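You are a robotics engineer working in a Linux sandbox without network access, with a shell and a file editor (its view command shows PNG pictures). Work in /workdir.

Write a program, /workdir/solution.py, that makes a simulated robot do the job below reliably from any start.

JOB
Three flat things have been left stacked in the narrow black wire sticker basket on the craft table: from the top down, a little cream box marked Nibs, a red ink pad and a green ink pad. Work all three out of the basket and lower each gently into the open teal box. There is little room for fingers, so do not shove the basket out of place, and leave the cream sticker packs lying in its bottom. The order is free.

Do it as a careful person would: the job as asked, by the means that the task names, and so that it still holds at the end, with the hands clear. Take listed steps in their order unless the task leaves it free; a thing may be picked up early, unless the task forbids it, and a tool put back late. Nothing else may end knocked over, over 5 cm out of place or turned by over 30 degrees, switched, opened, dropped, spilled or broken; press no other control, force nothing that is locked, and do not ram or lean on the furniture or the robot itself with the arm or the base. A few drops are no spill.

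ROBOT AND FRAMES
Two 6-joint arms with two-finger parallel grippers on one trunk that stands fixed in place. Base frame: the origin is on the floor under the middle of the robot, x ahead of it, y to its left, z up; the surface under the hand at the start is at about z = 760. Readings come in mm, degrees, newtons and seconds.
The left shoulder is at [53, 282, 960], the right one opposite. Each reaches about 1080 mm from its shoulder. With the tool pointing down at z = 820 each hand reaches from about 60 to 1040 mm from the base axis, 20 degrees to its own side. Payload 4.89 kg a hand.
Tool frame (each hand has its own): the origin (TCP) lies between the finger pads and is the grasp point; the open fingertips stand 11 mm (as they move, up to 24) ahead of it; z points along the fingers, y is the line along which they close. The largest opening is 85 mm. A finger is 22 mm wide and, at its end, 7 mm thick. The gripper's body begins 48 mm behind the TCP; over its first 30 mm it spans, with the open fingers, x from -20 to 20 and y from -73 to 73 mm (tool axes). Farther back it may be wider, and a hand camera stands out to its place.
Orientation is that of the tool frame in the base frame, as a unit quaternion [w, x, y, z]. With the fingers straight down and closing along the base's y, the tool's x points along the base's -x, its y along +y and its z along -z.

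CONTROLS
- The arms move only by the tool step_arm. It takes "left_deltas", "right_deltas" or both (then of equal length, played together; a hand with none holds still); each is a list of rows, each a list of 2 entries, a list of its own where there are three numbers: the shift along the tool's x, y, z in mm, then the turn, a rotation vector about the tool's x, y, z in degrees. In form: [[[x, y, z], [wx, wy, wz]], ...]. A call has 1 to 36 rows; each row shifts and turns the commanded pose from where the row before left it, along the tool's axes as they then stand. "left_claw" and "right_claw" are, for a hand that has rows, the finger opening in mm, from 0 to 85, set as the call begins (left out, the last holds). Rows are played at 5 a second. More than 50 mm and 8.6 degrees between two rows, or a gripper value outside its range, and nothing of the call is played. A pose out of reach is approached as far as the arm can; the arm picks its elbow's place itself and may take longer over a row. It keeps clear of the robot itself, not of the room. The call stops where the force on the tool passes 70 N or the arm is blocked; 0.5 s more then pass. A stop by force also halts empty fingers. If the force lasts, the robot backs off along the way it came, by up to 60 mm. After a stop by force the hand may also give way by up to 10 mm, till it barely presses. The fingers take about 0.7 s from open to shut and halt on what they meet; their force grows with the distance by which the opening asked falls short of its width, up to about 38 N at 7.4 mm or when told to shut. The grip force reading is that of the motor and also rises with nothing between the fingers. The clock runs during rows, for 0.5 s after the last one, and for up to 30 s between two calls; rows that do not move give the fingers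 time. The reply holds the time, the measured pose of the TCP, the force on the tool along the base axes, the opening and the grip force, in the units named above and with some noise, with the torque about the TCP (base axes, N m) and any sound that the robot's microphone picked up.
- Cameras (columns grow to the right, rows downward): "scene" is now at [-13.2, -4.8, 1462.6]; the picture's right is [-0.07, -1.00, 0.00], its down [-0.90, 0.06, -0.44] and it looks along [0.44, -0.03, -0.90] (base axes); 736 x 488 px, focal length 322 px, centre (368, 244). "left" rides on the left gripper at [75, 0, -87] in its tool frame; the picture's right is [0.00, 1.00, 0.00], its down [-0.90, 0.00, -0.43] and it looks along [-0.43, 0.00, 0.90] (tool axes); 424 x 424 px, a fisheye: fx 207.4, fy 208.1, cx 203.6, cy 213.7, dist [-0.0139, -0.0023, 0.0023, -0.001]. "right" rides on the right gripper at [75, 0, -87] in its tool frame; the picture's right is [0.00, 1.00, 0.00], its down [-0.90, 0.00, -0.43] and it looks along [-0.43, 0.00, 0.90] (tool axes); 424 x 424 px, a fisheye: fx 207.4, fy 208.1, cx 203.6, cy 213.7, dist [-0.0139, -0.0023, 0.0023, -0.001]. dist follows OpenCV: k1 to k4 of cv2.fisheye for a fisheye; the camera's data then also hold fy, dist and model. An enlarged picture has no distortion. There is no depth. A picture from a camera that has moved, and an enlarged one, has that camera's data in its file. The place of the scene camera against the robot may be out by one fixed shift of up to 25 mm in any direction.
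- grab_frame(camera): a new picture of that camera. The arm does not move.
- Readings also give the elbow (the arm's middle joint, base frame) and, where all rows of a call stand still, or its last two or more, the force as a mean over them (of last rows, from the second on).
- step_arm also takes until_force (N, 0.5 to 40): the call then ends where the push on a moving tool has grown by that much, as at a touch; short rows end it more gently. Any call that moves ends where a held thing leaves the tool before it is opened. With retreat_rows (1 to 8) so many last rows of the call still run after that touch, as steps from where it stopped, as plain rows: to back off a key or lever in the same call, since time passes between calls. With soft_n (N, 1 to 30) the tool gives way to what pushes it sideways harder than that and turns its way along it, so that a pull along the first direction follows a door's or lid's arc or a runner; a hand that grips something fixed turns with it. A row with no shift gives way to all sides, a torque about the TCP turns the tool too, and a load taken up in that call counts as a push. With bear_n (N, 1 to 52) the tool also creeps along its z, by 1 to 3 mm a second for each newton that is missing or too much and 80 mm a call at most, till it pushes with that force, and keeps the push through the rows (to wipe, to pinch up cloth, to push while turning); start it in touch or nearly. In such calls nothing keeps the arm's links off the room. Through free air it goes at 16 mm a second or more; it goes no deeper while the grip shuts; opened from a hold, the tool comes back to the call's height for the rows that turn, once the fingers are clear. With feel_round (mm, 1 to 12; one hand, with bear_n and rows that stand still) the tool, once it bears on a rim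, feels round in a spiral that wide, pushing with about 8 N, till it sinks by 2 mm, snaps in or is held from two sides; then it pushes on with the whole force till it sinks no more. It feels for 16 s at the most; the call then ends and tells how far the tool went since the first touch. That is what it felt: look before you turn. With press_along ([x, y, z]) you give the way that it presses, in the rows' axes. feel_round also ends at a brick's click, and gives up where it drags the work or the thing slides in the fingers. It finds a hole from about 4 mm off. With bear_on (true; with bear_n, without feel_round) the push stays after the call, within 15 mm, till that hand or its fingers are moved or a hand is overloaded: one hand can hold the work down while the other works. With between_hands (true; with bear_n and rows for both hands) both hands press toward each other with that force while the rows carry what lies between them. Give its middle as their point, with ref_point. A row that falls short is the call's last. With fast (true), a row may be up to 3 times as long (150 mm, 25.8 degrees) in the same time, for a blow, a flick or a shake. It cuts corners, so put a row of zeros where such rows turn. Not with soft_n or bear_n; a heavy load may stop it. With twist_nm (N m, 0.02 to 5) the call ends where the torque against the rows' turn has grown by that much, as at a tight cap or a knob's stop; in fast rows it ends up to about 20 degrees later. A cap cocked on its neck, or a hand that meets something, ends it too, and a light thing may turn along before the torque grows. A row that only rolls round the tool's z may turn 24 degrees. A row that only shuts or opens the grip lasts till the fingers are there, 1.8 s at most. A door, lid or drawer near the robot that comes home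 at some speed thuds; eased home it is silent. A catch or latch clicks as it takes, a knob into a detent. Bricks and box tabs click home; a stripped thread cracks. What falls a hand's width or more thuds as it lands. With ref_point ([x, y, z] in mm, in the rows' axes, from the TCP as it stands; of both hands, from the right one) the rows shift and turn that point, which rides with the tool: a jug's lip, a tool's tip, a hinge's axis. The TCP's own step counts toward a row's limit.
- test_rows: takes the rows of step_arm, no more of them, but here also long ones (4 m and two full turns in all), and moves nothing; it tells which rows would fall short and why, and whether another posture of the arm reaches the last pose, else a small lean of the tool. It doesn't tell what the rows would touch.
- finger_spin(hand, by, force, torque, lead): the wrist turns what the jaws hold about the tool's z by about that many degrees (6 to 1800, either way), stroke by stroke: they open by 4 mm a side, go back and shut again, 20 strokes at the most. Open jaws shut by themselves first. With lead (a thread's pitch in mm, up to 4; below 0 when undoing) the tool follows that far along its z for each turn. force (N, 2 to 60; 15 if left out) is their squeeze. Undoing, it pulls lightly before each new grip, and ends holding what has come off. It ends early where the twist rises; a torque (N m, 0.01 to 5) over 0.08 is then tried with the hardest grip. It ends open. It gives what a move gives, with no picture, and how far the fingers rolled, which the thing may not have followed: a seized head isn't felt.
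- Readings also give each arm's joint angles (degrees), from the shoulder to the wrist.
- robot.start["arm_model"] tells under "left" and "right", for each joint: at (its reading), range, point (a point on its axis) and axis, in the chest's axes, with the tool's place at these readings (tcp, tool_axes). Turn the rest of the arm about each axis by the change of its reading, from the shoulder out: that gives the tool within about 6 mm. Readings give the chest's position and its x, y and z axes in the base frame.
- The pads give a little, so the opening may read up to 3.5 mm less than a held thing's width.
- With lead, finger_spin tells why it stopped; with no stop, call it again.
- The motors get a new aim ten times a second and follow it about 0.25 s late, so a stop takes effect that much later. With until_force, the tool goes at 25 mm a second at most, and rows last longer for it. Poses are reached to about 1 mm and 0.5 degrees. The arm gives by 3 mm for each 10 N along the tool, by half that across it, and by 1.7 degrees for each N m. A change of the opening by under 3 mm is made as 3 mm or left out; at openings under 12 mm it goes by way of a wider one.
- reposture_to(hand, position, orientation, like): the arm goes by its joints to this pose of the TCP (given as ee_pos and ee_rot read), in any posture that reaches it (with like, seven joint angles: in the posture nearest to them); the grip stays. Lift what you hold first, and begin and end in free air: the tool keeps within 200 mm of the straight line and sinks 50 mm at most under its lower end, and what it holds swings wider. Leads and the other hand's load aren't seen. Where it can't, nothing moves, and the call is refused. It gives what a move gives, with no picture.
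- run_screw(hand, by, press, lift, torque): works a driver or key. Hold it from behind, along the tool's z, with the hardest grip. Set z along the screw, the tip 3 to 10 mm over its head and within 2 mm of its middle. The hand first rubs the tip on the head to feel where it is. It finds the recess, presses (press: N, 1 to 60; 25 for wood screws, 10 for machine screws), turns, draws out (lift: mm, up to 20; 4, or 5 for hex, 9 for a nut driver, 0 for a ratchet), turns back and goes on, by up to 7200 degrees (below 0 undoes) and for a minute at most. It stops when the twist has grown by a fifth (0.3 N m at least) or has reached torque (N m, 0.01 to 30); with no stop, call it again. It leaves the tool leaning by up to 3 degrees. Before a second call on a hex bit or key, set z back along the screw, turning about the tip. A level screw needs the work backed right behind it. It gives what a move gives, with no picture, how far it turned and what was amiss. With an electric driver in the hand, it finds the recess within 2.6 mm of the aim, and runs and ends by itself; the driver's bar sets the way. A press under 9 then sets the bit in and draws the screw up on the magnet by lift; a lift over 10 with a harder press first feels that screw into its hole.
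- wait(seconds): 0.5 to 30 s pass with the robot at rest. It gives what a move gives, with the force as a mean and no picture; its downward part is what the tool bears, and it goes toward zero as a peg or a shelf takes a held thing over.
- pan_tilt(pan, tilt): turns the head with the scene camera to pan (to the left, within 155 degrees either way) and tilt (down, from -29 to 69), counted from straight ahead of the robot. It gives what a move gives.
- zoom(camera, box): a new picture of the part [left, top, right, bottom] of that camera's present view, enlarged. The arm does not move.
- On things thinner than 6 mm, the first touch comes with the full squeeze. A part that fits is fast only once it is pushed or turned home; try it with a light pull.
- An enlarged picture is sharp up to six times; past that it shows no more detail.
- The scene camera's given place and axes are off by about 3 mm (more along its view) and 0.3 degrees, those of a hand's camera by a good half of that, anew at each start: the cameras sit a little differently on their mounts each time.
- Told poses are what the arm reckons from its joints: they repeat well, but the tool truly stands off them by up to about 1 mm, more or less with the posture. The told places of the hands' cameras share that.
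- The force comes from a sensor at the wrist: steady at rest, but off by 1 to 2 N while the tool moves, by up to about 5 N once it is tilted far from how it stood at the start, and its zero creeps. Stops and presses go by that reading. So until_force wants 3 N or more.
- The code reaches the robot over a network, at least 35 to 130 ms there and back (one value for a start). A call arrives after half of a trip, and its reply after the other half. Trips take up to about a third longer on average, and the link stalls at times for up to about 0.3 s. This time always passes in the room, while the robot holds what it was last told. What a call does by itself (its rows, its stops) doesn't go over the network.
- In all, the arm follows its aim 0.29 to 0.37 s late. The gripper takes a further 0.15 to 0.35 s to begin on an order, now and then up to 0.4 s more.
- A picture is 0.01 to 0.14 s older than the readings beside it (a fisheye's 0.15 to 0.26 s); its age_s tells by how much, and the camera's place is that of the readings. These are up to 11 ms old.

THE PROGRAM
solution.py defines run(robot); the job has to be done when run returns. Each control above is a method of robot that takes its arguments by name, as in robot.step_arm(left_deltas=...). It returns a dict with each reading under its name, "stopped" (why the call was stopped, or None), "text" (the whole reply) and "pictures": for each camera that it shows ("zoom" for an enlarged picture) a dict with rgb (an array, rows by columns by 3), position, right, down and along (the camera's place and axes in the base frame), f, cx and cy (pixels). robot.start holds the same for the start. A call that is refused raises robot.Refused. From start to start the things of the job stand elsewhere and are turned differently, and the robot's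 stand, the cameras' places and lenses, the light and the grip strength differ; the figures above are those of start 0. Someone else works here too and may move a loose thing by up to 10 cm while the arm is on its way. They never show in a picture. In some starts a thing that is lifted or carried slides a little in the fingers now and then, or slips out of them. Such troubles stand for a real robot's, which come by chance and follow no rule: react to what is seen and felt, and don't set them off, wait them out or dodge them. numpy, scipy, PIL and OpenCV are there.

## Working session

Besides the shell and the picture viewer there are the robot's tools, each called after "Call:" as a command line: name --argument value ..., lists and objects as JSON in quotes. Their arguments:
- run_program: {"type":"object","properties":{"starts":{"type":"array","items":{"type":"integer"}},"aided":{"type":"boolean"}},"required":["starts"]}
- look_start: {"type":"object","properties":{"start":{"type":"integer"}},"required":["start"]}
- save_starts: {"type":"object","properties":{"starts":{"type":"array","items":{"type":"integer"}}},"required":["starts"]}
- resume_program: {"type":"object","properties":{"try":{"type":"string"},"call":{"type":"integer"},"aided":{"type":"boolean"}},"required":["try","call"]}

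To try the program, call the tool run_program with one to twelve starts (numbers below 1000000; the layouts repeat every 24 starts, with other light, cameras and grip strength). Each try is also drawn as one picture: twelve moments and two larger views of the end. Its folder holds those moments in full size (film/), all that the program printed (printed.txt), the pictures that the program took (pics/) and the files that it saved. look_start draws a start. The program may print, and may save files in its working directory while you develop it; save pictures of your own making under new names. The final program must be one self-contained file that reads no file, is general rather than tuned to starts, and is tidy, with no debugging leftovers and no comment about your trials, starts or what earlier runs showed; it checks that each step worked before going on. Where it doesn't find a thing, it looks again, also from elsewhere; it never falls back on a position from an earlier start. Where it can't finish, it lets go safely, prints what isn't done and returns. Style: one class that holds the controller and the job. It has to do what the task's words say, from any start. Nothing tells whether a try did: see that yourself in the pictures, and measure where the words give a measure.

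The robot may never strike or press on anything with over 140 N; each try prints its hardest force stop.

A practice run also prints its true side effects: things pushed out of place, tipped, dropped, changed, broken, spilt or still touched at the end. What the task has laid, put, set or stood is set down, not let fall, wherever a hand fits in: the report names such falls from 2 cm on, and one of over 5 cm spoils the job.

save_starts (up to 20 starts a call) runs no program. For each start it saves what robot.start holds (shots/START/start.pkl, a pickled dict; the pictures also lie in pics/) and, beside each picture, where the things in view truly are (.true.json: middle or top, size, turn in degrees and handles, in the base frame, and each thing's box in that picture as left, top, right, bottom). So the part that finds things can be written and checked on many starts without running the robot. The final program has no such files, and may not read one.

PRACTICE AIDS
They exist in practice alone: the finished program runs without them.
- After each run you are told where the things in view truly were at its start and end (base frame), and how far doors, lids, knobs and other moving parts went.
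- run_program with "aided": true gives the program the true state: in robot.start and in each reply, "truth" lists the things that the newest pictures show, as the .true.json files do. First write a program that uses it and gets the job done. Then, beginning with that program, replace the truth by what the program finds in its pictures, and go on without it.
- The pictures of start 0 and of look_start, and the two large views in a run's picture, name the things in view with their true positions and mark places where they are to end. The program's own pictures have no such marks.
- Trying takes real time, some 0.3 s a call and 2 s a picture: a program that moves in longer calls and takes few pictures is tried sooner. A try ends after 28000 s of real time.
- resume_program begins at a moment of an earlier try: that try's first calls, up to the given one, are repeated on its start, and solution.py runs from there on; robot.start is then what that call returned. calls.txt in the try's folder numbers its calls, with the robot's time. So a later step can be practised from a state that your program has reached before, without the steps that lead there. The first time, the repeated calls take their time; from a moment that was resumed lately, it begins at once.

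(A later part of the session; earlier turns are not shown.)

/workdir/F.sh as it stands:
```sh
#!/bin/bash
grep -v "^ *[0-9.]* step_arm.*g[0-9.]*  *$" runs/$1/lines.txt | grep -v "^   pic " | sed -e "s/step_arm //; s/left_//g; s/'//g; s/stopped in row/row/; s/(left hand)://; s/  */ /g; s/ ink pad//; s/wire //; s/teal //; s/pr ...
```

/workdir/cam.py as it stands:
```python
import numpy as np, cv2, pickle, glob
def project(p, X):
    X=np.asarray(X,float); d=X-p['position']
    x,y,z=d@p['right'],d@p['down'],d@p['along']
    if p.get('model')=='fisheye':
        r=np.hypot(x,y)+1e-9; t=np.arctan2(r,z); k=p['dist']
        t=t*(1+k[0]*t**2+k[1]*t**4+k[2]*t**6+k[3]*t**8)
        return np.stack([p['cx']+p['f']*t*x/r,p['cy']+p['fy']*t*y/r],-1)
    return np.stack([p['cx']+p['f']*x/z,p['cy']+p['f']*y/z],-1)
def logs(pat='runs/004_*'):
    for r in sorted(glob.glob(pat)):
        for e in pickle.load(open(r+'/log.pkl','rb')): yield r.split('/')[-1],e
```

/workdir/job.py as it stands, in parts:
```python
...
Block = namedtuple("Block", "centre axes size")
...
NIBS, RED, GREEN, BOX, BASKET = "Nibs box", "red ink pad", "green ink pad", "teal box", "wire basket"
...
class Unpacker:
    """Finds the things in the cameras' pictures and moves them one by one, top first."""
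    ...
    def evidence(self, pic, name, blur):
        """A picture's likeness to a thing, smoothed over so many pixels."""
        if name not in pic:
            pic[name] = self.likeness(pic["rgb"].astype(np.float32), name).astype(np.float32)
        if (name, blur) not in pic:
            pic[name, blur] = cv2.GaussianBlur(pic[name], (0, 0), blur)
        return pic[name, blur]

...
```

Call:
run_program --starts '[1,2,4,5,6,7]' --aided true

```text
start 1: the program ran to its end; ended at 182 s after 128 calls; force stops 0; side effects: green ink pad was let fall 3 cm into its place; picture: runs/018_start1/film.png
truly, at the start (base frame, mm): tin of nibs middle [370.0, 130.0, 830.0], turned 90.0 degrees; open gift box middle [422.0, -86.0, 800.0], turned -94.0 degrees; red ink pad middle [370.0, 130.0, 814.0], turned -180.0 degrees; green ink pad middle [370.0, 130.0, 799.0], turned -180.0 degrees; thick notebook middle [655.0, -35.0, 877.0], turned 100.0 degrees; corner rounder lever middle [404.0, -404.0, 1082.0], turned to -0.0 degrees (shut 0.0, open 82.0); sage notebook middle [620.0, 129.0, 864.0], turned 128.0 degrees; sage notebook middle [610.0, 121.0, 864.0], turned 128.0 degrees; sage notebook middle [600.0, 114.0, 864.0], turned 128.0 degrees; box of push pins middle [510.0, 160.0, 787.0], turned 95.0 degrees; corner rounder ram middle [422.0, -450.0, 987.0], slid to -0.0 (shut 0.0, open 70.0); wire easel middle [611.0, 122.0, 825.0], turned 128.0 degrees; wire basket middle [375.0, 125.0, 795.0], turned 90.0 degrees; sticker pack middle [375.0, 125.0, 785.0], turned 90.0 degrees; corner rounder die middle [422.0, -450.0, 872.0], slid to -0.0 (shut 0.0, open 34.0); sticker pack middle [375.0, 125.0, 771.0], turned 88.0 degrees
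truly, at the end (base frame, mm): open gift box middle [422.0, -86.0, 800.0], turned -94.0 degrees; red ink pad middle [420.0, -88.0, 787.0], turned 105.0 degrees; green ink pad middle [404.0, -42.0, 826.0], turned 86.0 degrees; wire basket middle [375.0, 126.0, 795.0], turned 90.0 degrees; sticker pack middle [376.0, 128.0, 785.0], turned 90.0 degrees; sage notebook middle [600.0, 114.0, 864.0], turned 128.0 degrees; sticker pack middle [376.0, 128.0, 771.0], turned 88.0 degrees; sage notebook middle [610.0, 121.0, 864.0], turned 128.0 degrees; sage notebook middle [620.0, 129.0, 864.0], turned 128.0 degrees; box of push pins middle [510.0, 160.0, 787.0], turned 95.0 degrees; thick notebook middle [655.0, -35.0, 877.0], turned 100.0 degrees; corner rounder lever middle [404.0, -404.0, 1082.0], turned to -0.0 degrees (shut 0.0, open 82.0); wire easel middle [611.0, 122.0, 825.0], turned 128.0 degrees; corner rounder ram middle [422.0, -450.0, 987.0], slid to -0.0 (shut 0.0, open 70.0); eyelet setter lever middle [394.0, -634.0, 1068.0], turned to -0.0 degrees (shut 0.0, open 82.0); eyelet setter ram middle [412.0, -680.0, 987.0], slid to -0.0 (shut 0.0, open 70.0)
truly, parts that move: corner rounder lever turns from 0 (shut) to 82 (open) degrees: -0 at the start, -0 to -0 on the way, -0 at the end; corner rounder ram slides from 0 (shut) to 70 (open) mm: -0 at the start, -0 to -0 on the way, -0 at the end; corner rounder die slides from 0 (shut) to 34 (open) mm: -0 at the start, -0 to -0 on the way, -0 at the end; eyelet setter lever turns from 0 (shut) to 82 (open) degrees: -0 at the start, -0 to -0 on the way, -0 at the end; eyelet setter ram slides from 0 (shut) to 70 (open) mm: -0 at the start, -0 to -0 on the way, -0 at the end
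Nibs box: it slipped from the fingers; looking again
red ink pad: it slipped from the fingers; looking again
green ink pad: it slipped from the fingers; looking again
All three things lie in the teal box.
t 182.0 | t INJ@[369. 132.] | t slide4@871 | r INJ@[376. 112.] | r | g INJ@[406. -17.]

start 2: the program ran to its end; ended at 344 s after 226 calls; force stops 0; side effects: none; picture: runs/018_start2/film.png
truly, at the start (base frame, mm): tin of nibs middle [370.0, 180.0, 830.0], turned 90.0 degrees; open gift box middle [459.0, -132.0, 800.0], turned 170.0 degrees; red ink pad middle [370.0, 180.0, 814.0], turned -180.0 degrees; green ink pad middle [370.0, 180.0, 799.0], turned -180.0 degrees; thick notebook middle [655.0, 15.0, 877.0], turned 100.0 degrees; corner rounder lever middle [404.0, -354.0, 1082.0], turned to -0.0 degrees (shut 0.0, open 82.0); corner rounder ram middle [422.0, -400.0, 987.0], slid to -0.0 (shut 0.0, open 70.0); sage notebook middle [620.0, 179.0, 864.0], turned 128.0 degrees; sage notebook middle [600.0, 164.0, 864.0], turned 128.0 degrees; sage notebook middle [610.0, 171.0, 864.0], turned 128.0 degrees; corner rounder die middle [423.0, -400.0, 872.0], slid to -0.0 (shut 0.0, open 34.0); box of push pins middle [510.0, 210.0, 787.0], turned 95.0 degrees; wire easel middle [610.0, 172.0, 825.0], turned 128.0 degrees; corner rounder middle [419.0, -400.0, 869.0], turned 90.0 degrees; wire basket middle [375.0, 175.0, 795.0], turned 90.0 degrees; sticker pack middle [375.0, 175.0, 785.0], turned 90.0 degrees
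truly, at the end (base frame, mm): tin of nibs middle [458.0, -135.0, 772.0], turned 15.0 degrees; open gift box middle [459.0, -132.0, 800.0], turned 170.0 degrees; red ink pad middle [459.0, -134.0, 787.0], turned -75.0 degrees; green ink pad middle [460.0, -130.0, 802.0], turned 105.0 degrees; thick notebook middle [655.0, 15.0, 877.0], turned 100.0 degrees; corner rounder lever middle [404.0, -354.0, 1082.0], turned to -0.0 degrees (shut 0.0, open 82.0); sage notebook middle [600.0, 164.0, 864.0], turned 128.0 degrees; sage notebook middle [610.0, 171.0, 864.0], turned 128.0 degrees; sage notebook middle [620.0, 179.0, 864.0], turned 128.0 degrees; corner rounder ram middle [422.0, -400.0, 987.0], slid to -0.0 (shut 0.0, open 70.0); wire basket middle [376.0, 176.0, 795.0], turned 91.0 degrees; eyelet setter lever middle [395.0, -584.0, 1068.0], turned to -0.0 degrees (shut 0.0, open 82.0); sticker pack middle [375.0, 180.0, 785.0], turned 93.0 degrees; sticker pack middle [375.0, 180.0, 771.0], turned 90.0 degrees; box of push pins middle [510.0, 210.0, 787.0], turned 95.0 degrees; wire easel middle [610.0, 172.0, 825.0], turned 128.0 degrees
truly, parts that move: corner rounder lever turns from 0 (shut) to 82 (open) degrees: -0 at the start, -0 to -0 on the way, -0 at the end; corner rounder ram slides from 0 (shut) to 70 (open) mm: -0 at the start, -0 to -0 on the way, -0 at the end; corner rounder die slides from 0 (shut) to 34 (open) mm: -0 at the start, -0 to -0 on the way, -0 at the end; eyelet setter lever turns from 0 (shut) to 82 (open) degrees: -0 at the start, -0 to -0 on the way, -0 at the end; eyelet setter ram slides from 0 (shut) to 70 (open) mm: -0 at the start, -0 to -0 on the way, -0 at the end
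Nibs box: it slipped from the fingers; looking again
Nibs box: it slipped from the fingers; looking again
red ink pad: it slipped from the fingers; looking again
red ink pad: it slipped from the fingers; looking again
green ink pad: it slipped from the fingers; looking again
green ink pad: it slipped from the fingers; looking again
green ink pad: it slipped from the fingers; looking again
All three things lie in the teal box.
t 344.3 | t INJ@[387. 118.] | t | t LEFT@[397.  81. 873.] LEFT@[408.  92. 905.] | g LEFT@[405.  56. 873.] | g LEFT@[399. 144. 890.] | g LEFT@[404. 147. 887.] | g slide7@889

start 4: the program ran to its end; ended at 252 s after 189 calls; force stops 0; side effects: thick notebook tipped; thick notebook was pushed out of place; green pad was dropped, not set down; tin of nibs was dropped, not set down; tin of nibs was let fall 8 cm into its place; green ink pad was let fall 7 cm into its place; picture: runs/018_start4/film.png
truly, at the start (base frame, mm): tin of nibs middle [370.0, 80.0, 830.0], turned 90.0 degrees; open gift box middle [393.0, -173.0, 800.0], turned -68.0 degrees; red ink pad middle [370.0, 80.0, 814.0], turned -180.0 degrees; green ink pad middle [370.0, 80.0, 799.0], turned -180.0 degrees; corner rounder lever middle [404.0, -454.0, 1082.0], turned to -0.0 degrees (shut 0.0, open 82.0); corner rounder ram middle [422.0, -500.0, 987.0], slid to -0.0 (shut 0.0, open 70.0); sage notebook middle [620.0, 79.0, 864.0], turned 128.0 degrees; sage notebook middle [610.0, 71.0, 864.0], turned 128.0 degrees; sage notebook middle [600.0, 64.0, 864.0], turned 128.0 degrees; thick notebook middle [655.0, -85.0, 877.0], turned 100.0 degrees; corner rounder die middle [423.0, -500.0, 872.0], slid to -0.0 (shut 0.0, open 34.0); corner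 rounder middle [419.0, -500.0, 869.0], turned 90.0 degrees; memo pad middle [750.0, -440.0, 764.0], turned 86.0 degrees; box of push pins middle [510.0, 110.0, 787.0], turned 95.0 degrees; wire easel middle [610.0, 72.0, 825.0], turned 128.0 degrees; wooden gift tag middle [620.0, -580.0, 762.0], turned 90.0 degrees
truly, at the end (base frame, mm): tin of nibs middle [365.0, -123.0, 772.0], turned 21.0 degrees; open gift box middle [386.0, -173.0, 800.0], turned -69.0 degrees; red ink pad middle [371.0, -195.0, 771.0], turned -177.0 degrees; green ink pad middle [386.0, -140.0, 787.0], turned 110.0 degrees; wire basket middle [375.0, 76.0, 795.0], turned 90.0 degrees; sticker pack middle [375.0, 77.0, 785.0], turned 90.0 degrees; corner rounder lever middle [404.0, -454.0, 1082.0], turned to -0.0 degrees (shut 0.0, open 82.0); sticker pack middle [375.0, 77.0, 771.0], turned 88.0 degrees; sage notebook middle [600.0, 64.0, 864.0], turned 128.0 degrees; sage notebook middle [610.0, 71.0, 864.0], turned 128.0 degrees; sage notebook middle [620.0, 79.0, 864.0], turned 128.0 degrees; box of push pins middle [510.0, 110.0, 787.0], turned 95.0 degrees; corner rounder ram middle [422.0, -500.0, 987.0], slid to -0.0 (shut 0.0, open 70.0); wire easel middle [610.0, 72.0, 825.0], turned 128.0 degrees; eyelet setter lever middle [395.0, -684.0, 1068.0], turned to -0.0 degrees (shut 0.0, open 82.0); corner rounder die middle [423.0, -500.0, 872.0], slid to -0.0 (shut 0.0, open 34.0)
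truly, parts that move: corner rounder lever turns from 0 (shut) to 82 (open) degrees: -0 at the start, -0 to -0 on the way, -0 at the end; corner rounder ram slides from 0 (shut) to 70 (open) mm: -0 at the start, -0 to -0 on the way, -0 at the end; corner rounder die slides from 0 (shut) to 34 (open) mm: -0 at the start, -0 to -0 on the way, -0 at the end; eyelet setter lever turns from 0 (shut) to 82 (open) degrees: -0 at the start, -0 to -0 on the way, -0 at the end
Nibs box: it slipped from the fingers; looking again
Nibs box: it is no longer where it was; looking again
Nibs box: it is no longer where it was; looking again
Nibs box: the hand does not get to where it should go; looking again
red ink pad: it slipped from the fingers; looking again
red ink pad: it is no longer where it was; looking again
red ink pad: it is no longer where it was; looking again
green ink pad: it slipped from the fingers; looking again
All three things lie in the teal box.
t 252.2 | t INJ@[384. -99.] | r INJ@[379.  -9.] | r | g INJ@[ 388. -149.]

start 5: the program ran to its end; ended at 201 s after 148 calls; force stops 0; side effects: none; picture: runs/018_start5/film.png
truly, at the start (base frame, mm): tin of nibs middle [320.0, 130.0, 830.0], turned 90.0 degrees; open gift box middle [350.0, -90.0, 800.0], turned 30.0 degrees; red ink pad middle [320.0, 130.0, 814.0], turned -180.0 degrees; green ink pad middle [320.0, 130.0, 799.0], turned -180.0 degrees; thick notebook middle [605.0, -35.0, 877.0], turned 100.0 degrees; corner rounder lever middle [354.0, -404.0, 1082.0], turned to -0.0 degrees (shut 0.0, open 82.0); sage notebook middle [570.0, 129.0, 864.0], turned 128.0 degrees; sage notebook middle [560.0, 121.0, 864.0], turned 128.0 degrees; corner rounder ram middle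 [372.0, -450.0, 987.0], slid to -0.0 (shut 0.0, open 70.0); sage notebook middle [550.0, 114.0, 864.0], turned 128.0 degrees; corner rounder die middle [372.0, -450.0, 872.0], slid to -0.0 (shut 0.0, open 34.0); box of push pins middle [460.0, 160.0, 787.0], turned 95.0 degrees; wire easel middle [561.0, 122.0, 825.0], turned 128.0 degrees; memo pad middle [700.0, -390.0, 764.0], turned 86.0 degrees; corner rounder middle [369.0, -450.0, 869.0], turned 90.0 degrees
truly, at the end (base frame, mm): tin of nibs middle [350.0, -90.0, 772.0], turned 0.0 degrees; open gift box middle [351.0, -91.0, 800.0], turned 30.0 degrees; red ink pad middle [351.0, -93.0, 787.0], turned 105.0 degrees; green ink pad middle [349.0, -89.0, 802.0], turned 105.0 degrees; wire basket middle [325.0, 125.0, 795.0], turned 90.0 degrees; sticker pack middle [324.0, 126.0, 785.0], turned 90.0 degrees; sticker pack middle [324.0, 126.0, 771.0], turned 88.0 degrees; sage notebook middle [550.0, 114.0, 864.0], turned 128.0 degrees; thick notebook middle [605.0, -35.0, 877.0], turned 100.0 degrees; sage notebook middle [560.0, 121.0, 864.0], turned 128.0 degrees; sage notebook middle [570.0, 129.0, 864.0], turned 128.0 degrees; box of push pins middle [460.0, 160.0, 787.0], turned 95.0 degrees; corner rounder lever middle [354.0, -404.0, 1082.0], turned to -0.0 degrees (shut 0.0, open 82.0); wire easel middle [561.0, 122.0, 825.0], turned 128.0 degrees; corner rounder ram middle [372.0, -450.0, 987.0], slid to -0.0 (shut 0.0, open 70.0); eyelet setter lever middle [344.0, -634.0, 1068.0], turned to -0.0 degrees (shut 0.0, open 82.0)
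truly, parts that move: corner rounder lever turns from 0 (shut) to 82 (open) degrees: -0 at the start, -0 to -0 on the way, -0 at the end; corner rounder ram slides from 0 (shut) to 70 (open) mm: -0 at the start, -0 to -0 on the way, -0 at the end; corner rounder die slides from 0 (shut) to 34 (open) mm: -0 at the start, -0 to -0 on the way, -0 at the end; eyelet setter lever turns from 0 (shut) to 82 (open) degrees: -0 at the start, -0 to -0 on the way, -0 at the end
Nibs box: it slipped from the fingers; looking again
red ink pad: it slipped from the fingers; looking again
green ink pad: it slipped from the fingers; looking again
All three things lie in the teal box.
t 201.1 | t INJ@[335.   1.] | t | r INJ@[320. 118.] | r | g INJ@[316. 132.] | g

start 6: the program ran to its end; ended at 223 s after 158 calls; force stops 0; side effects: none; picture: runs/018_start6/film.png
truly, at the start (base frame, mm): tin of nibs middle [320.0, 130.0, 830.0], turned 90.0 degrees; open gift box middle [452.0, -147.0, 800.0], turned 16.0 degrees; red ink pad middle [320.0, 130.0, 814.0], turned -180.0 degrees; green ink pad middle [320.0, 130.0, 799.0], turned -180.0 degrees; thick notebook middle [605.0, -35.0, 877.0], turned 100.0 degrees; corner rounder lever middle [354.0, -404.0, 1082.0], turned to -0.0 degrees (shut 0.0, open 82.0); sage notebook middle [570.0, 129.0, 864.0], turned 128.0 degrees; sage notebook middle [560.0, 121.0, 864.0], turned 128.0 degrees; sage notebook middle [550.0, 114.0, 864.0], turned 128.0 degrees; corner rounder ram middle [372.0, -450.0, 987.0], slid to -0.0 (shut 0.0, open 70.0); box of push pins middle [460.0, 160.0, 787.0], turned 95.0 degrees; memo pad middle [700.0, -390.0, 764.0], turned 86.0 degrees; corner rounder die middle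 [372.0, -450.0, 872.0], slid to -0.0 (shut 0.0, open 34.0); wire easel middle [561.0, 122.0, 825.0], turned 128.0 degrees; corner rounder middle [369.0, -450.0, 869.0], turned 90.0 degrees; wire basket middle [325.0, 125.0, 795.0], turned 90.0 degrees
truly, at the end (base frame, mm): tin of nibs middle [400.0, -209.0, 772.0], turned 15.0 degrees; open gift box middle [401.0, -207.0, 800.0], turned 16.0 degrees; red ink pad middle [400.0, -209.0, 787.0], turned 105.0 degrees; green ink pad middle [401.0, -208.0, 802.0], turned -75.0 degrees; thick notebook middle [605.0, -35.0, 877.0], turned 100.0 degrees; corner rounder lever middle [354.0, -404.0, 1082.0], turned to -0.0 degrees (shut 0.0, open 82.0); corner rounder ram middle [372.0, -450.0, 987.0], slid to -0.0 (shut 0.0, open 70.0); sage notebook middle [550.0, 114.0, 864.0], turned 128.0 degrees; corner rounder die middle [372.0, -450.0, 872.0], slid to -0.0 (shut 0.0, open 34.0); sage notebook middle [560.0, 121.0, 864.0], turned 128.0 degrees; sage notebook middle [570.0, 129.0, 864.0], turned 128.0 degrees; wire basket middle [325.0, 126.0, 795.0], turned 90.0 degrees; sticker pack middle [325.0, 127.0, 785.0], turned 90.0 degrees; corner rounder middle [369.0, -450.0, 869.0], turned 90.0 degrees; sticker pack middle [325.0, 128.0, 771.0], turned 88.0 degrees; box of push pins middle [460.0, 160.0, 787.0], turned 95.0 degrees
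truly, parts that move: corner rounder lever turns from 0 (shut) to 82 (open) degrees: -0 at the start, -0 to -0 on the way, -0 at the end; corner rounder ram slides from 0 (shut) to 70 (open) mm: -0 at the start, -0 to -0 on the way, -0 at the end; corner rounder die slides from 0 (shut) to 34 (open) mm: -0 at the start, -0 to -0 on the way, -0 at the end
Nibs box: it slipped from the fingers; looking again
red ink pad: it slipped from the fingers; looking again
green ink pad: it slipped from the fingers; looking again
All three things lie in the teal box.
t 223.0 | t INJ@[384. -10.] | t | r INJ@[318. 131.] | r | g INJ@[ 375. -108.] | g

start 7: the program ran to its end; ended at 656 s after 502 calls; force stops 0; side effects: red pad was dropped, not set down; green pad was dropped, not set down; red ink pad was let fall 8 cm into its place; green ink pad was let fall 7 cm into its place; picture: runs/018_start7/film.png
truly, at the start (base frame, mm): tin of nibs middle [320.0, 130.0, 830.0], turned 90.0 degrees; open gift box middle [422.0, -175.0, 800.0], turned -145.0 degrees; red ink pad middle [320.0, 130.0, 814.0], turned -180.0 degrees; green ink pad middle [320.0, 130.0, 799.0], turned -180.0 degrees; corner rounder lever middle [354.0, -404.0, 1082.0], turned to -0.0 degrees (shut 0.0, open 82.0); sage notebook middle [570.0, 129.0, 864.0], turned 128.0 degrees; sage notebook middle [560.0, 121.0, 864.0], turned 128.0 degrees; sage notebook middle [550.0, 114.0, 864.0], turned 128.0 degrees; corner rounder ram middle [372.0, -450.0, 987.0], slid to -0.0 (shut 0.0, open 70.0); box of push pins middle [460.0, 160.0, 787.0], turned 95.0 degrees; wire easel middle [561.0, 122.0, 825.0], turned 128.0 degrees; thick notebook middle [605.0, -35.0, 877.0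], turned 100.0 degrees; wire basket middle [325.0, 125.0, 795.0], turned 90.0 degrees; sticker pack middle [325.0, 125.0, 785.0], turned 90.0 degrees; corner rounder die middle [372.0, -450.0, 872.0], slid to -0.0 (shut 0.0, open 34.0); sticker pack middle [325.0, 125.0, 771.0], turned 88.0 degrees
truly, at the end (base frame, mm): tin of nibs middle [423.0, -179.0, 772.0], turned 14.0 degrees; open gift box middle [423.0, -179.0, 800.0], turned -147.0 degrees; red ink pad middle [397.0, -190.0, 802.0], turned 100.0 degrees; green ink pad middle [416.0, -159.0, 787.0], turned -74.0 degrees; sage notebook middle [550.0, 114.0, 864.0], turned 128.0 degrees; sage notebook middle [560.0, 121.0, 864.0], turned 128.0 degrees; sage notebook middle [570.0, 129.0, 864.0], turned 128.0 degrees; wire basket middle [325.0, 125.0, 795.0], turned 90.0 degrees; thick notebook middle [605.0, -35.0, 878.0], turned 101.0 degrees; sticker pack middle [306.0, 126.0, 785.0], turned 90.0 degrees; corner rounder lever middle [354.0, -404.0, 1082.0], turned to -0.0 degrees (shut 0.0, open 82.0); sticker pack middle [310.0, 122.0, 771.0], turned 88.0 degrees; box of push pins middle [460.0, 160.0, 787.0], turned 95.0 degrees; corner rounder ram middle [372.0, -450.0, 987.0], slid to -0.0 (shut 0.0, open 70.0); wire easel middle [561.0, 122.0, 825.0], turned 128.0 degrees; eyelet setter lever middle [344.0, -634.0, 1068.0], turned to -0.0 degrees (shut 0.0, open 82.0)
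truly, parts that move: corner rounder lever turns from 0 (shut) to 82 (open) degrees: -0 at the start, -0 to -0 on the way, -0 at the end; corner rounder ram slides from 0 (shut) to 70 (open) mm: -0 at the start, -0 to -0 on the way, -0 at the end; corner rounder die slides from 0 (shut) to 34 (open) mm: -0 at the start, -0 to -0 on the way, -0 at the end; eyelet setter lever turns from 0 (shut) to 82 (open) degrees: -0 at the start, -0 to -0 on the way, -0 at the end
Nibs box: it slipped from the fingers; looking again
red ink pad: it slipped from the fingers; looking again
red ink pad: the box is not where it was; looking again
green ink pad: it slipped from the fingers; looking again
Nibs box: it is no longer where it was; looking again
Nibs box: it is no longer where it was; looking again
Nibs box: it is no longer where it was; looking again
Nibs box: it is no longer where it was; looking again
Nibs box: it is no longer where it was; looking again
Nibs box: it is no longer where it was; looking again
Nibs box: it is no longer where it was; looking again
Nibs box: it is no longer where it was; looking again
Nibs box: it is no longer where it was; looking again
Nibs box: it is no longer where it was; looking again
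Not in the teal box: Nibs box
t 656.2 | t INJ@[349.  47.] | t | r INJ@[384. -68.] | r | g INJ@[ 408. -140.] | r
```

```bash
cd /workdir && ./F.sh 018_start4 | grep -v "find_holder\|plan_rest\| fit basket\| pick " | cut -c1-160 | head -60
```

```text
 find_thing Nibs box = (B[370.6 80.7 826.9] y-0.3 t0 up[-0. -0. 1.] PRINT) s0.93 T[370, 80, 830] y90 t0 [0.45s]
 29.3 {deltas: 9, until_force: 3} -> [370.7, 80.1, 861.8] F[0.1, 0.1, 1.4] o20.0 g0.0 row 7 the force 
 touch Nibs box = 837.41 [0.00s]
 plan_grip Nibs box = G[370.6 80.7 837.7] y-0 z[0. 0. 1.] w70.0 o80.0 [0.01s]
 fit PRINT = (0.93 B[370.4 80.7 828.4] y-0.7 t0 up[-0. -0. 1.]) [0.02s]
 38.0 {deltas: 3, claw: 0.0} -> [370.5, 81.3, 837.9] F[-0.1, -0.5, 0.6] o70.0 g40.8 rel[-0.5 -0.3 -7.9] tilt0
 46.4 {deltas: 13} -> [385.9, -118.6, 934.3] F[0.1, -0.4, -0.5] o0.0 g29.3 injected 
 47.9 wait {seconds: 1} -> [385.9, -118.7, 934.3] F[0.1, -0.3, -0.5] o0.0 g30.6 
 find_thing Nibs box = (B[572.2 -82.8 795.4] y111.0 t31 up[0.11 0.5 0.86] Nibs box) s0.25 T[368, -129, 789] y13 t90 [1.96s]
 find_thing Nibs box = (B[576.5 -71.1 801.6] y108.1 t43 up[0.14 0.67 0.73] Nibs box) s0.41 T[368, -129, 789] y13 t90 [1.84s]
 plan_grip Nibs box = G[577.9 -71.4 806.4] y20 z[ 0.29 -0.05 0.96] w50.0 o60.0 [0.00s]
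 fit Nibs box = (0.05 B[597.9 -61.6 750.2] y89.8 t43 up[0.14 0.67 0.73]) [0.03s]
 66.9 wait {seconds: 1} -> [600.5, -76.4, 880.8] F[-0.2, 0.0, -0.2] o60.4 g0.1 
 find_thing Nibs box = (B[ 685.6 -116. 795.5] y175.9 t85 up[-0.79 0.61 0.09] Nibs box) s0.38 T[368, -129, 789] y13 t90 [2.05s]
 find_thing Nibs box = (B[ 657.3 -163.6 814.7] y2.0 t6 up[0.09 0.06 0.99] Nibs box) s0.35 T[368, -129, 789] y13 t90 [1.99s]
 plan_grip Nibs box = G[ 657.3 -164. 820.9] y2 z[ 0. -0.06 1. ] w70.0 o80.0 [0.01s]
 fit Nibs box = (0.02 B[ 659.9 -164.8 799.5] y15.9 t6 up[0.09 0.06 0.99]) [0.03s]
 86.5 wait {seconds: 1} -> [656.4, -169.4, 881.9] F[0.1, -0.2, 0.0] o80.4 g0.1 
 find_thing Nibs box = (B[ 607.4 -181.8 849.2] y-0.8 t8 up[-0.15 -0.02 0.99] Nibs box) s0.30 T[368, -129, 789] y13 t90 [1.92s]
 find_thing Nibs box = (B[ 720.2 -224.6 771. ] y88.4 t0 up[0. 0. 1.] Nibs box) s0.32 T[368, -129, 789] y13 t90 [1.96s]
 104.9 wait {seconds: 1} -> [697.6, -216.9, 928.5] F[-0.8, 0.4, 0.0] o20.4 g0.0 
 find_thing Nibs box = (None None) T[368, -129, 789] y13 t90 [2.14s]
 find_thing Nibs box = (B[ 363.6 -133.6 798. ] y11.9 t72 up[-0.08 0.95 0.3 ] Nibs box) s0.32 T[368, -129, 789] y13 t90 [1.99s]
 find_thing Nibs box = (B[ 368.2 -126.6 783.6] y127.0 t85 up[-1. 0.04 0.09] Nibs box) s0.34 T[368, -129, 789] y13 t90 [1.82s]
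 find_thing red = (B[370. 81. 811.4] y0.0 t0 up[-0. -0. 1.] red ink pad) s0.81 T[370, 80, 814] y-180 t0 [0.24s]
 134.3 {deltas: 9, until_force: 3} -> [369.8, 80.8, 845.7] F[-0.4, -0.2, 1.8] o20.0 g0.0 row 7 the force 
 touch red = 821.31 [0.00s]
 plan_grip red = G[370. 81. 820.9] y0 z[-0. 0. 1.] w72.0 o82.0 [0.00s]
 fit red = (0.84 B[370.6 80.8 812.3] y-0.1 t0 up[-0. -0. 1.]) [0.02s]
 143.4 {deltas: 3, claw: 0.0} -> [369.5, 80.8, 821.3] F[0.3, -0.5, 0.3] o72.0 g40.4 rel[ 0.5 0.2 -7.3] tilt0
 150.9 {deltas: 14} -> [379.1, -11.3, 933.8] F[0.7, -0.1, -1.0] o0.0 g29.1 injected 
 152.4 wait {seconds: 1} -> [379.1, -11.3, 933.8] F[0.7, 0.2, -0.9] o0.0 g29.2 
 find_thing red = (B[391.3 -25.5 807.7] y113.9 t89 up[ 1. -0.01 -0.02] red ink pad) s0.65 T[390, -26, 810] y-43 t90 [1.43s]
 plan_grip red = G[391.1 -25.2 826. ] y47 z[-0.01 0.01 1. ] w15.0 o25.0 [0.02s]
 fit red = (0.76 B[391.4 -24.1 832.4] y113.8 t89 up[ 1. -0.01 -0.02]) [0.03s]
 165.5 wait {seconds: 1} -> [390.1, -24.5, 898.1] F[0.1, 0.1, 0.1] o25.6 g0.0 
 find_thing red = (B[391.3 -25.1 807.9] y-28.7 t89 up[-1. -0. -0.01] red ink pad) s0.66 T[390, -26, 810] y-43 t90 [1.46s]
 plan_grip red = G[391.1 -25. 826.2] y48 z[-0.01 0.01 1. ] w15.0 o25.0 [0.02s]
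 fit red = (0.77 B[391.6 -24.5 829.5] y-29.7 t89 up[-1. -0. -0.01]) [0.03s]
 178.7 wait {seconds: 1} -> [390.6, -24.8, 897.9] F[-0.3, 0.6, 0.1] o25.2 g0.2 
 find_thing red = (B[391.7 -25. 806.9] y133.9 t89 up[ 1. -0. -0.02] red ink pad) s0.63 T[390, -26, 810] y-43 t90 [1.57s]
 plan_grip red = G[391.4 -24.7 825.2] y46 z[-0.01 0.01 1. ] w15.0 o25.0 [0.02s]
 fit red = (0.75 B[391.4 -24.9 826.1] y133.6 t89 up[ 1. -0. -0.02]) [0.03s]
 195.9 {deltas: 3, claw: 0.0} -> [390.8, -25.1, 825.1] F[0.2, -0.2, 0.4] o14.8 g40.6 rel[ -0.8 -0.9 -15.1] tilt89
 202.4 {deltas: 28} -> [388.5, -192.6, 925.5] F[0.4, 0.7, -0.9] o14.8 g41.2 rel[ 9.5 0.6 -12.5] tilt127
 203.8 {deltas: 3} -> [389.8, -192.4, 844.9] F[0.0, 0.6, -1.1] o14.8 g40.9 rel[ 9.2 0.4 -11.9] tilt126
 205.5 {deltas: 14, until_force: 3.5} -> [389.6, -192.9, 831.4] F[0.7, -0.1, 0.4] o14.8 g41.2 row 6 the force rel[ 9.4 0.9 -12.4] tilt126
 find_thing red = (B[ 368.5 -190.8 772.5] y-1.2 t0 up[0. 0. 1.] red ink pad) s0.81 T[369, -191, 771] y179 t180 [0.26s]
 find_thing green = (B[370.5 82. 794.7] y0.2 t0 up[-0. -0. 1.] green ink pad) s0.86 T[370, 81, 799] y-180 t0 [0.25s]
 224.8 {deltas: 9, until_force: 3} -> [370.6, 82.2, 830.9] F[0.7, -0.1, 1.2] o20.0 g0.0 row 7 the force 
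 touch green = 806.51 [0.01s]
 plan_grip green = G[370.5 82. 807.3] y0 z[-0. 0. 1.] w72.0 o79.0 [0.00s]
 fit green = (0.85 B[371. 81.5 796. ] y0.1 t0 up[-0. -0. 1.]) [0.03s]
 235.1 {deltas: 3, claw: 0.0} -> [370.1, 82.0, 807.7] F[0.3, -1.8, 2.3] o72.0 g40.2 rel[-0.1 0. -8.7] tilt0
 243.3 {deltas: 15} -> [389.0, -169.1, 933.8] F[0.1, -0.5, -0.8] o0.0 g33.3 injected 
 244.8 wait {seconds: 1} -> [389.0, -169.1, 933.8] F[0.1, -0.2, -0.8] o0.0 g33.8 
 find_thing green = (B[ 386.5 -139.3 784.1] y110.5 t0 up[ 0. -0. 1.] green ink pad) s0.79 T[386, -140, 787] y110 t0 [0.28s]
```

```bash
cd /workdir && ./F.sh 018_start7 | grep  "find_thing\|find_holder box\|INJ\|injected" | cut -c1-140 | head -50
```

```text
 find_holder box = B[ 434.3 -162.2 800. ] y37.3 t0 up[0. 0. 1.] T[422, -175, 800] y-145 t0 [0.09s]
 find_holder box = B[ 421. -176.8 800. ] y38.2 t0 up[0. 0. 1.] T[422, -175, 800] y-145 t0 [0.06s]
 find_thing Nibs box = (B[322.5 129.5 821.8] y-0.7 t0 up[-0. -0. 1.] PRINT) s0.95 T[320, 130, 830] y90 t0 [0.44s]
 75.1 {deltas: 15} -> [351.1, 40.7, 940.1] F[0.6, -0.7, 0.2] o0.0 g33.8 injected 
 find_thing Nibs box = (B[357.6 11.7 769.3] y119.6 t7 up[ 0.12 -0. 0.99] Nibs box) s0.75 T[356, 12, 768] y29 t180 [0.71s]
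 find_holder box = B[ 420.9 -180.3 807.4] y35.2 t0 up[0. 0. 1.] T[422, -175, 800] y-145 t0 [0.07s]
 find_thing Nibs box = (None None) T[421, -175, 772] y15 t180 [1.95s]
 find_thing Nibs box = (None None) T[421, -175, 772] y15 t180 [1.91s]
 find_thing Nibs box = (B[261.1 136.2 802.8] y-88.0 t82 up[-0.26 0.95 -0.14] Nibs box) s0.37 T[421, -175, 772] y15 t180 [1.98s]
 find_thing Nibs box = (None None) T[421, -175, 772] y15 t180 [1.80s]
 find_thing Nibs box = (None None) T[421, -175, 772] y15 t180 [1.82s]
 find_thing Nibs box = (None None) T[421, -175, 772] y15 t180 [1.19s]
 find_thing red = (B[322.3 128.8 810.8] y-0.2 t0 up[ 0. -0. 1.] red ink pad) s0.79 T[320, 130, 814] y180 t0 [0.23s]
 find_thing red = (B[322.1 128.5 812.2] y-0.2 t0 up[-0. 0. 1.] red ink pad) s0.81 T[320, 130, 814] y180 t0 [0.27s]
 176.3 {deltas: 15} -> [395.8, -104.4, 937.8] F[0.6, -0.6, -0.6] o0.0 g30.5 injected 
 find_thing red = (B[425.7 -56.5 809.9] y-63.5 t78 up[ 0.98 -0.02 -0.22] red ink pad) s0.74 T[422, -55, 810] y122 t77 [1.54s]
 find_thing red = (B[424.9 -57.3 810.2] y-58.7 t78 up[ 0.98 -0. 0.22] red ink pad) s0.72 T[422, -55, 810] y122 t77 [1.57s]
 find_holder box = None T[423, -176, 800] y-145 t0 [0.08s]
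 find_holder box = None T[424, -177, 800] y-146 t0 [0.06s]
 find_thing red = (B[424.1 -60.7 810.4] y-57.8 t78 up[ 0.98 -0.01 0.21] red ink pad) s0.72 T[422, -58, 810] y120 t78 [1.41s]
 find_holder box = None T[425, -178, 800] y-146 t0 [0.07s]
 find_thing green = (B[321.6 128.3 794.2] y0.0 t0 up[-0. 0. 1.] green ink pad) s0.82 T[320, 129, 799] y-180 t0 [0.25s]
 find_thing green = (B[322.5 127.4 793.7] y0.1 t0 up[-0. 0. 1.] green ink pad) s0.85 T[320, 129, 799] y-180 t0 [0.28s]
 260.3 {deltas: 19} -> [414.1, -158.5, 952.7] F[0.6, -0.8, -0.1] o0.0 g30.8 injected 
 find_thing green = (B[ 412.4 -154.7 816.2] y98.0 t39 up[0.62 0.01 0.78] green ink pad) s0.84 T[411, -155, 816] y-82 t37 [0.30s]
 find_holder box = B[ 431.1 -178.6 807.4] y33.9 t0 up[0. 0. 1.] T[425, -178, 800] y-146 t0 [0.06s]
 find_thing Nibs box = (B[381.1 128.3 799.6] y21.0 t64 up[-0.88 0.15 0.44] Nibs box) s0.35 T[423, -177, 772] y14 t180 [2.06s]
 find_thing Nibs box = (B[365.5 126.3 799.1] y179.3 t19 up[-0.33 0.01 0.94] Nibs box) s0.33 T[423, -177, 772] y14 t180 [1.86s]
 find_thing Nibs box = (B[372.5 130.7 776. ] y-1.4 t0 up[-0. -0. 1.] Nibs box) s0.31 T[423, -177, 772] y14 t180 [2.08s]
 find_thing Nibs box = (B[364.5 127.5 801.9] y-179.6 t27 up[-0.4 0.21 0.89] Nibs box) s0.34 T[423, -177, 772] y14 t180 [1.94s]
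 find_thing Nibs box = (B[379.3 118.6 800.3] y156.2 t61 up[0.85 0.18 0.49] Nibs box) s0.27 T[423, -177, 772] y14 t180 [2.01s]
 find_thing Nibs box = (B[360.5 137.2 787.8] y90.4 t9 up[-0.02 0.15 0.99] Nibs box) s0.32 T[423, -177, 772] y14 t180 [1.88s]
 find_thing Nibs box = (B[345.4 128.6 792.5] y-91.2 t10 up[0.18 0.02 0.98] Nibs box) s0.32 T[423, -177, 772] y14 t180 [2.18s]
 find_thing Nibs box = (B[362.3 107.3 784.5] y-4.7 t21 up[-0.34 -0.08 0.94] Nibs box) s0.31 T[423, -177, 772] y14 t180 [2.05s]
 find_thing Nibs box = (B[352.6 136. 804.3] y178.2 t30 up[-0.31 0.39 0.87] Nibs box) s0.31 T[423, -177, 772] y14 t180 [2.05s]
 find_thing Nibs box = (B[371.3 134.4 791.2] y61.1 t86 up[-0.98 -0.16 -0.07] Nibs box) s0.32 T[423, -177, 772] y14 t180 [1.80s]
 find_thing red = (B[424.5 -61. 809.2] y-56.8 t77 up[ 0.98 -0.01 0.22] red ink pad) s0.75 T[422, -58, 810] y121 t78 [1.51s]
 find_holder box = None T[425, -178, 800] y-146 t0 [0.07s]
 find_holder box = B[ 423.2 -182.9 807.4] y33.5 t0 up[0. 0. 1.] T[425, -179, 800] y-146 t0 [0.07s]
 find_holder box = B[ 422.5 -182.3 807.4] y33.4 t0 up[0. 0. 1.] T[425, -179, 800] y-146 t0 [0.08s]
 find_thing red = (B[ 399.4 -191.7 801. ] y99.8 t0 up[0. 0. 1.] red ink pad) s0.81 T[397, -190, 802] y100 t0 [0.27s]
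 find_holder box = B[ 430. -181.2 807.4] y33.1 t0 up[0. 0. 1.] T[423, -179, 800] y-147 t0 [0.07s]
 find_thing Nibs box = (B[355.1 133.1 801.1] y179.6 t22 up[-0.37 0.08 0.92] Nibs box) s0.33 T[423, -179, 772] y14 t180 [2.03s]
 find_thing Nibs box = (B[359.1 120.7 783.2] y1.3 t7 up[0.12 0.04 0.99] Nibs box) s0.32 T[423, -179, 772] y14 t180 [2.13s]
 find_thing Nibs box = (B[353.2 109.9 779.1] y90.0 t0 up[0. 0. 1.] Nibs box) s0.31 T[423, -179, 772] y14 t180 [1.90s]
 find_thing Nibs box = (B[349.5 134.4 792.7] y-178.5 t12 up[ 0.2 -0.07 0.98] Nibs box) s0.34 T[423, -179, 772] y14 t180 [2.02s]
 find_thing Nibs box = (B[353. 144.1 782.7] y2.8 t15 up[-0.26 0.03 0.96] Nibs box) s0.33 T[423, -179, 772] y14 t180 [2.00s]
 find_thing Nibs box = (None None) T[423, -179, 772] y14 t180 [2.30s]
 find_thing Nibs box = (B[347.4 120.3 800.5] y1.2 t10 up[0.01 0.17 0.98] Nibs box) s0.35 T[423, -179, 772] y14 t180 [2.64s]
 find_thing Nibs box = (None None) T[423, -179, 772] y14 t180 [2.16s]
```

```bash
cd /workdir && ./F.sh 018_start7 | grep  "basket" | head -16 | cut -c1-120; echo; ./F.sh 018_start2 | grep -v "find_holder\| fit \| pick \|wait\|touch\|until_force: 3}" | cut -c1-150 | tail -n +4 | head -48
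```

```text
 find_holder basket = B[333.9 136.7 794.5] y0.3 t0 up[0. 0. 1.] T[325, 125, 795] y90 t0 [0.21s]
 find_holder basket = B[324.6 126.4 794.5] y0.1 t0 up[0. 0. 1.] T[325, 125, 795] y90 t0 [0.11s]
 find_holder basket = B[353.9 157.1 794.5] y89.6 t0 up[0. 0. 1.] T[325, 125, 795] y90 t0 [0.06s]
 fit basket = (0.16 B[353.2 157. 795.5] y89.7 t0 up[0. 0. 1.]) [0.01s]
 find_holder basket = B[322.7 126. 794.5] y0.2 t0 up[0. 0. 1.] T[325, 125, 795] y90 t0 [0.06s]
 fit basket = (0.35 B[324.1 124.6 791. ] y0.0 t0 up[0. 0. 1.]) [0.01s]
 find_holder basket = B[333.5 137. 794.5] y0.3 t0 up[0. 0. 1.] T[325, 125, 795] y90 t0 [0.12s]
 find_holder basket = B[322.7 123.8 794.5] y-0.2 t0 up[0. 0. 1.] T[325, 125, 795] y90 t0 [0.06s]
 find_holder basket = B[337.3 157.7 794.5] y89.3 t0 up[0. 0. 1.] T[325, 125, 795] y90 t0 [0.06s]
 fit basket = (0.2 B[333.5 157. 802.6] y89.6 t0 up[0. 0. 1.]) [0.01s]
 find_holder basket = B[322.1 126. 794.5] y-0.0 t0 up[0. 0. 1.] T[325, 125, 795] y90 t0 [0.06s]
 fit basket = (0.32 B[323.7 124.5 791.4] y0.0 t0 up[0. 0. 1.]) [0.01s]
 find_holder basket = B[333.4 136.9 794.5] y0.3 t0 up[0. 0. 1.] T[325, 125, 795] y90 t0 [0.12s]
 find_holder basket = B[323.3 123.8 794.5] y-0.2 t0 up[0. 0. 1.] T[325, 125, 795] y90 t0 [0.06s]
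 find_holder basket = B[299.4 157.5 794.5] y89.9 t0 up[0. 0. 1.] T[325, 125, 795] y90 t0 [0.06s]
 fit basket = (0.17 B[301.8 157.1 799.6] y89.9 t0 up[0. 0. 1.]) [0.01s]

 plan_rest Nibs box = G[ 457.7 -129.6 779.6] y-75 z[-0. 0. 1.] w70.0 o79.0 [0.05s]
 47.9 {deltas: 14} -> [393.3, 96.9, 932.7] F[0.3, 0.3, -0.1] o0.0 g30.7 injected 
 find_thing Nibs box = (B[421.1 49.1 767.8] y105.5 t6 up[ 0.09 -0.05 0.99] Nibs box) s0.76 T[422, 48, 768] y14 t180 [0.74s]
 find_thing Nibs box = (B[420.8 48.8 769.9] y103.4 t0 up[-0. -0. 1.] Nibs box) s0.70 T[422, 48, 768] y14 t180 [0.57s]
 plan_grip Nibs box = G[420.8 48.8 776.1] y-77 z[-0. -0. 1.] w70.0 o80.0 [0.01s]
 79.5 {deltas: 3, claw: 0.0} -> [421.6, 49.1, 776.7] F[-0.7, 0.8, 3.6] o69.9 g36.8 rel[ 0.4 -1.1 -8.7] tilt180
 plan_rest Nibs box = G[ 459.3 -132.2 781.7] y-75 z[0. 0. 1.] w70.0 o79.0 [0.03s]
 85.1 {deltas: 2} -> [458.6, -132.1, 929.5] F[0.5, 0.1, -0.2] o69.9 g37.9 rel[ 0.4 -0.9 -8.5] tilt180
 86.7 {deltas: 5} -> [421.5, 49.5, 928.8] F[0.0, 0.6, -0.1] o69.9 g37.8 rel[ 0.5 -1.5 -8.8] tilt180
 93.8 {deltas: 32, until_force: 3.5} -> [422.4, 48.9, 777.0] F[1.0, 0.1, 1.9] o69.9 g37.7 row 32 the force rel[ 0.6 -0.9 -9. ] tilt180
 find_thing Nibs box = (B[422. 49. 768.8] y103.3 t0 up[-0. -0. 1.] Nibs box) s0.72 T[423, 48, 768] y13 t180 [0.70s]
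 plan_grip Nibs box = G[422. 49. 775.9] y-77 z[-0. -0. 1.] w70.0 o80.0 [0.01s]
 122.3 {deltas: 3, claw: 0.0} -> [422.3, 49.2, 776.8] F[-0.7, 1.0, 4.2] o69.9 g37.5 rel[ 0.7 -1.2 -8.8] tilt180
 plan_rest Nibs box = G[ 458.2 -132.6 782.3] y-75 z[0. 0. 1.] w70.0 o79.0 [0.03s]
 125.2 {deltas: 11} -> [456.5, -133.7, 874.8] F[0.1, 0.9, 0.0] o69.9 g37.6 rel[ 0.5 -1.3 -8.8] tilt180
 126.6 {deltas: 3} -> [457.3, -132.6, 802.2] F[0.0, 0.6, 0.0] o69.9 g37.8 rel[ 0.7 -1.4 -9.2] tilt180
 128.6 {deltas: 14, until_force: 3.5} -> [457.7, -132.6, 780.8] F[0.2, 0.2, 0.8] o69.9 g37.9 row 7 the force rel[ 0.3 -1.4 -8.8] tilt180
 find_thing Nibs box = (B[ 460. -133. 762.7] y105.5 t0 up[0. 0. 1.] Nibs box) s0.61 T[458, -134, 772] y15 t180? [1.74s]
 find_thing red = (B[369.3 181.3 812.4] y-0.1 t0 up[-0. 0. 1.] red ink pad) s0.85 T[370, 180, 814] y-180 t0? [0.24s]
 plan_grip red = G[369.3 181.3 820.9] y-0 z[-0. -0. 1.] w72.0 o82.0 [0.00s]
 plan_rest red = G[ 458.6 -130.5 785. ] y-75 z[0. 0. 1.] w72.0 o81.0 [0.04s]
 161.3 {deltas: 15} -> [397.0, 81.4, 872.7] F[0.3, 1.0, 0.7] o61.3 g0.1 row 10 the held 
 find_thing red = (B[409.1 91.6 809.6] y-88.6 t65 up[-0.9 -0.01 0.43] red ink pad) s0.74 T[370, 180, 814] y-180 t0? [1.42s]
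 plan_grip red = G[409.1 91.7 809.4] y-88 z[ 0.03 -0.5 0.87] w72.0 o82.0 [0.02s]
 plan_rest red = G[ 458. -131. 796.1] y-105 z[0.05 0.2 0.98] w72.0 o81.0 [0.13s]
 185.9 {deltas: 17} -> [408.4, 91.9, 905.2] F[0.1, 0.5, 0.1] o20.8 g0.0 row 9 the held t THUD
 find_thing red = (B[3.122e+02 3.000e-01 7.677e+02] y36.1 t0 up[0. 0. 1.] red ink pad) s0.85 T[370, 180, 814] y-180 t0? [0.27s]
 find_thing red = (B[312.2 0. 768.9] y36.1 t0 up[-0. 0. 1.] red ink pad) s0.83 T[370, 180, 814] y-180 t0? [0.30s]
 plan_grip red = G[312.2 0. 775.6] y36 z[ 0. -0. 1.] w72.0 o82.0 [0.00s]
 plan_rest red = G[ 459.7 -133.8 787.1] y105 z[ 0. -0. 1.] w72.0 o81.0 [0.07s]
 225.2 {deltas: 14, until_force: 3.5} -> [457.7, -133.3, 798.4] F[0.7, 1.0, 0.9] o72.1 g37.9 row 4 the force rel[ 0.3 0.3 -10.4] tilt179
 find_thing red = (B[ 457.8 -132.4 790.7] y104.9 t0 up[ 0. -0. 1.] red ink pad) s0.84 T[458, -133, 787] y-75 t180 [0.27s]
 find_thing green = (B[370.1 183.3 794.6] y0.8 t0 up[-0. -0. 1.] green ink pad) s0.85 T[370, 182, 799] y-179 t0 [0.25s]
 plan_grip green = G[370.1 183.3 807.6] y1 z[-0. 0. 1.] w72.0 o79.0 [0.00s]
 255.8 {deltas: 3, claw: 0.0} -> [369.6, 183.4, 807.9] F[0.2, 0.6, 0.9] o72.1 g37.6 rel[ 0.4 -0.4 -8.9] tilt0
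 plan_rest green = G[ 459. -130.8 814.1] y-75 z[-0. 0. 1.] w72.0 o81.0 [0.10s]
 259.1 {deltas: 16} -> [405.0, 55.6, 872.7] F[0.3, 0.8, 0.0] o16.5 g2.0 row 12 the held 
 find_thing green = (B[399.6 145.2 819.9] y89.9 t30 up[-0.49 0.01 0.87] green ink pad) s0.77 T[399, 145, 822] y91 t28 [0.30s]
 find_thing green = (B[399.9 144.3 819.3] y-90.3 t30 up[0.5 0. 0.86] green ink pad) s0.82 T[399, 145, 822] y91 t28 [1.58s]
 plan_grip green = G[399.9 144.2 819.2] y90 z[-0. 0.5 0.87] w72.0 o82.0 [0.01s]
 283.8 {deltas: 3, claw: 0.0} -> [399.4, 143.7, 819.4] F[-0.2, 2.7, 1.9] o72.1 g37.6 rel[0.6 1.3 2.6] tilt28
 plan_rest green = G[ 458.8 -131.9 805.3] y105 z[0. 0. 1.] w72.0 o81.0 [0.11s]
 285.8 {deltas: 16} -> [399.1, 143.8, 889.9] F[-0.8, 1.9, 0.5] o47.2 g2.1 row 7 the held t 
 find_thing green = (B[405.6 147.2 819.3] y89.8 t29 up[-0.49 -0. 0.87] green ink pad) s0.78 T[405, 147, 821] y91 t27 [0.31s]
 plan_grip green = G[405.6 147.1 819.1] y90 z[-0. 0.5 0.87] w72.0 o82.0 [0.01s]
 305.5 {deltas: 3, claw: 0.0} -> [404.7, 147.1, 818.6] F[-0.9, 2.7, 1.4] o72.1 g37.0 rel[ 0.3 -0.1 2.4] tilt27
 plan_rest green = G[ 458.2 -131.2 805.2] y105 z[0. 0. 1.] w72.0 o81.0 [0.10s]
 307.2 {deltas: 16} -> [404.0, 146.9, 887.3] F[-0.1, 1.8, 1.2] o34.8 g1.9 row 6 the held t 
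```

```bash
cd /workdir && cat > fv.py <<'EOF'
import pickle,sys,numpy as np,cv2,importlib
from PIL import Image, ImageDraw
import job
from job import *
from cam import project
TN={NIBS:'tin of nibs',RED:'red ink pad',GREEN:'green ink pad',BOX:'open gift box',BASKET:'wire basket'}
class R: start={}
def load(run): return pickle.load(open(f'runs/{run}/finds.pkl','rb'))
def mk(f):
    j=Unpacker(R); j.seen={n:Block(*b) for n,b in f['seen'].items()}; return j
def draw(im,pic,b,col):
    d=ImageDraw.Draw(im); C=np.array(list(product((-.5,.5),repeat=3)))
    uv=project(pic,(C*b.size)@b.axes.T+b.centre)
    for i in range(8):
        for k in range(i):
            if np.abs(C[i]-C[k]).sum()==1: d.line([tuple(uv[i]),tuple(uv[k])],fill=col)
def sheet(items,out='m.png',size=300,cols=4):
    W=Image.new('RGB',(size*cols,size*((len(items)+cols-1)//cols)))
    for i,im in enumerate(items): W.paste(im.resize((size,size),Image.BICUBIC),(size*(i%cols),size*(i//cols)))
    W.save(out)
if __name__=='__main__':
    ims=[]
    for a in sys.argv[1:]:
        run,i,k=a.split(':'); f=load(run)[int(i)]; j=mk(f); p=f['pics'][int(k)]
        ims.append(Image.fromarray(p['rgb']))
        ims.append(Image.fromarray((j.evidence(p,f['args'][0],0.5)*255).astype(np.uint8)).convert('RGB'))
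    sheet(ims)
EOF
python fv.py 018_start4:1:0 018_start4:1:1 018_start7:2:0 018_start7:1:0 018_start2:1:0 018_start6:1:0
```

```text
(no output)
```

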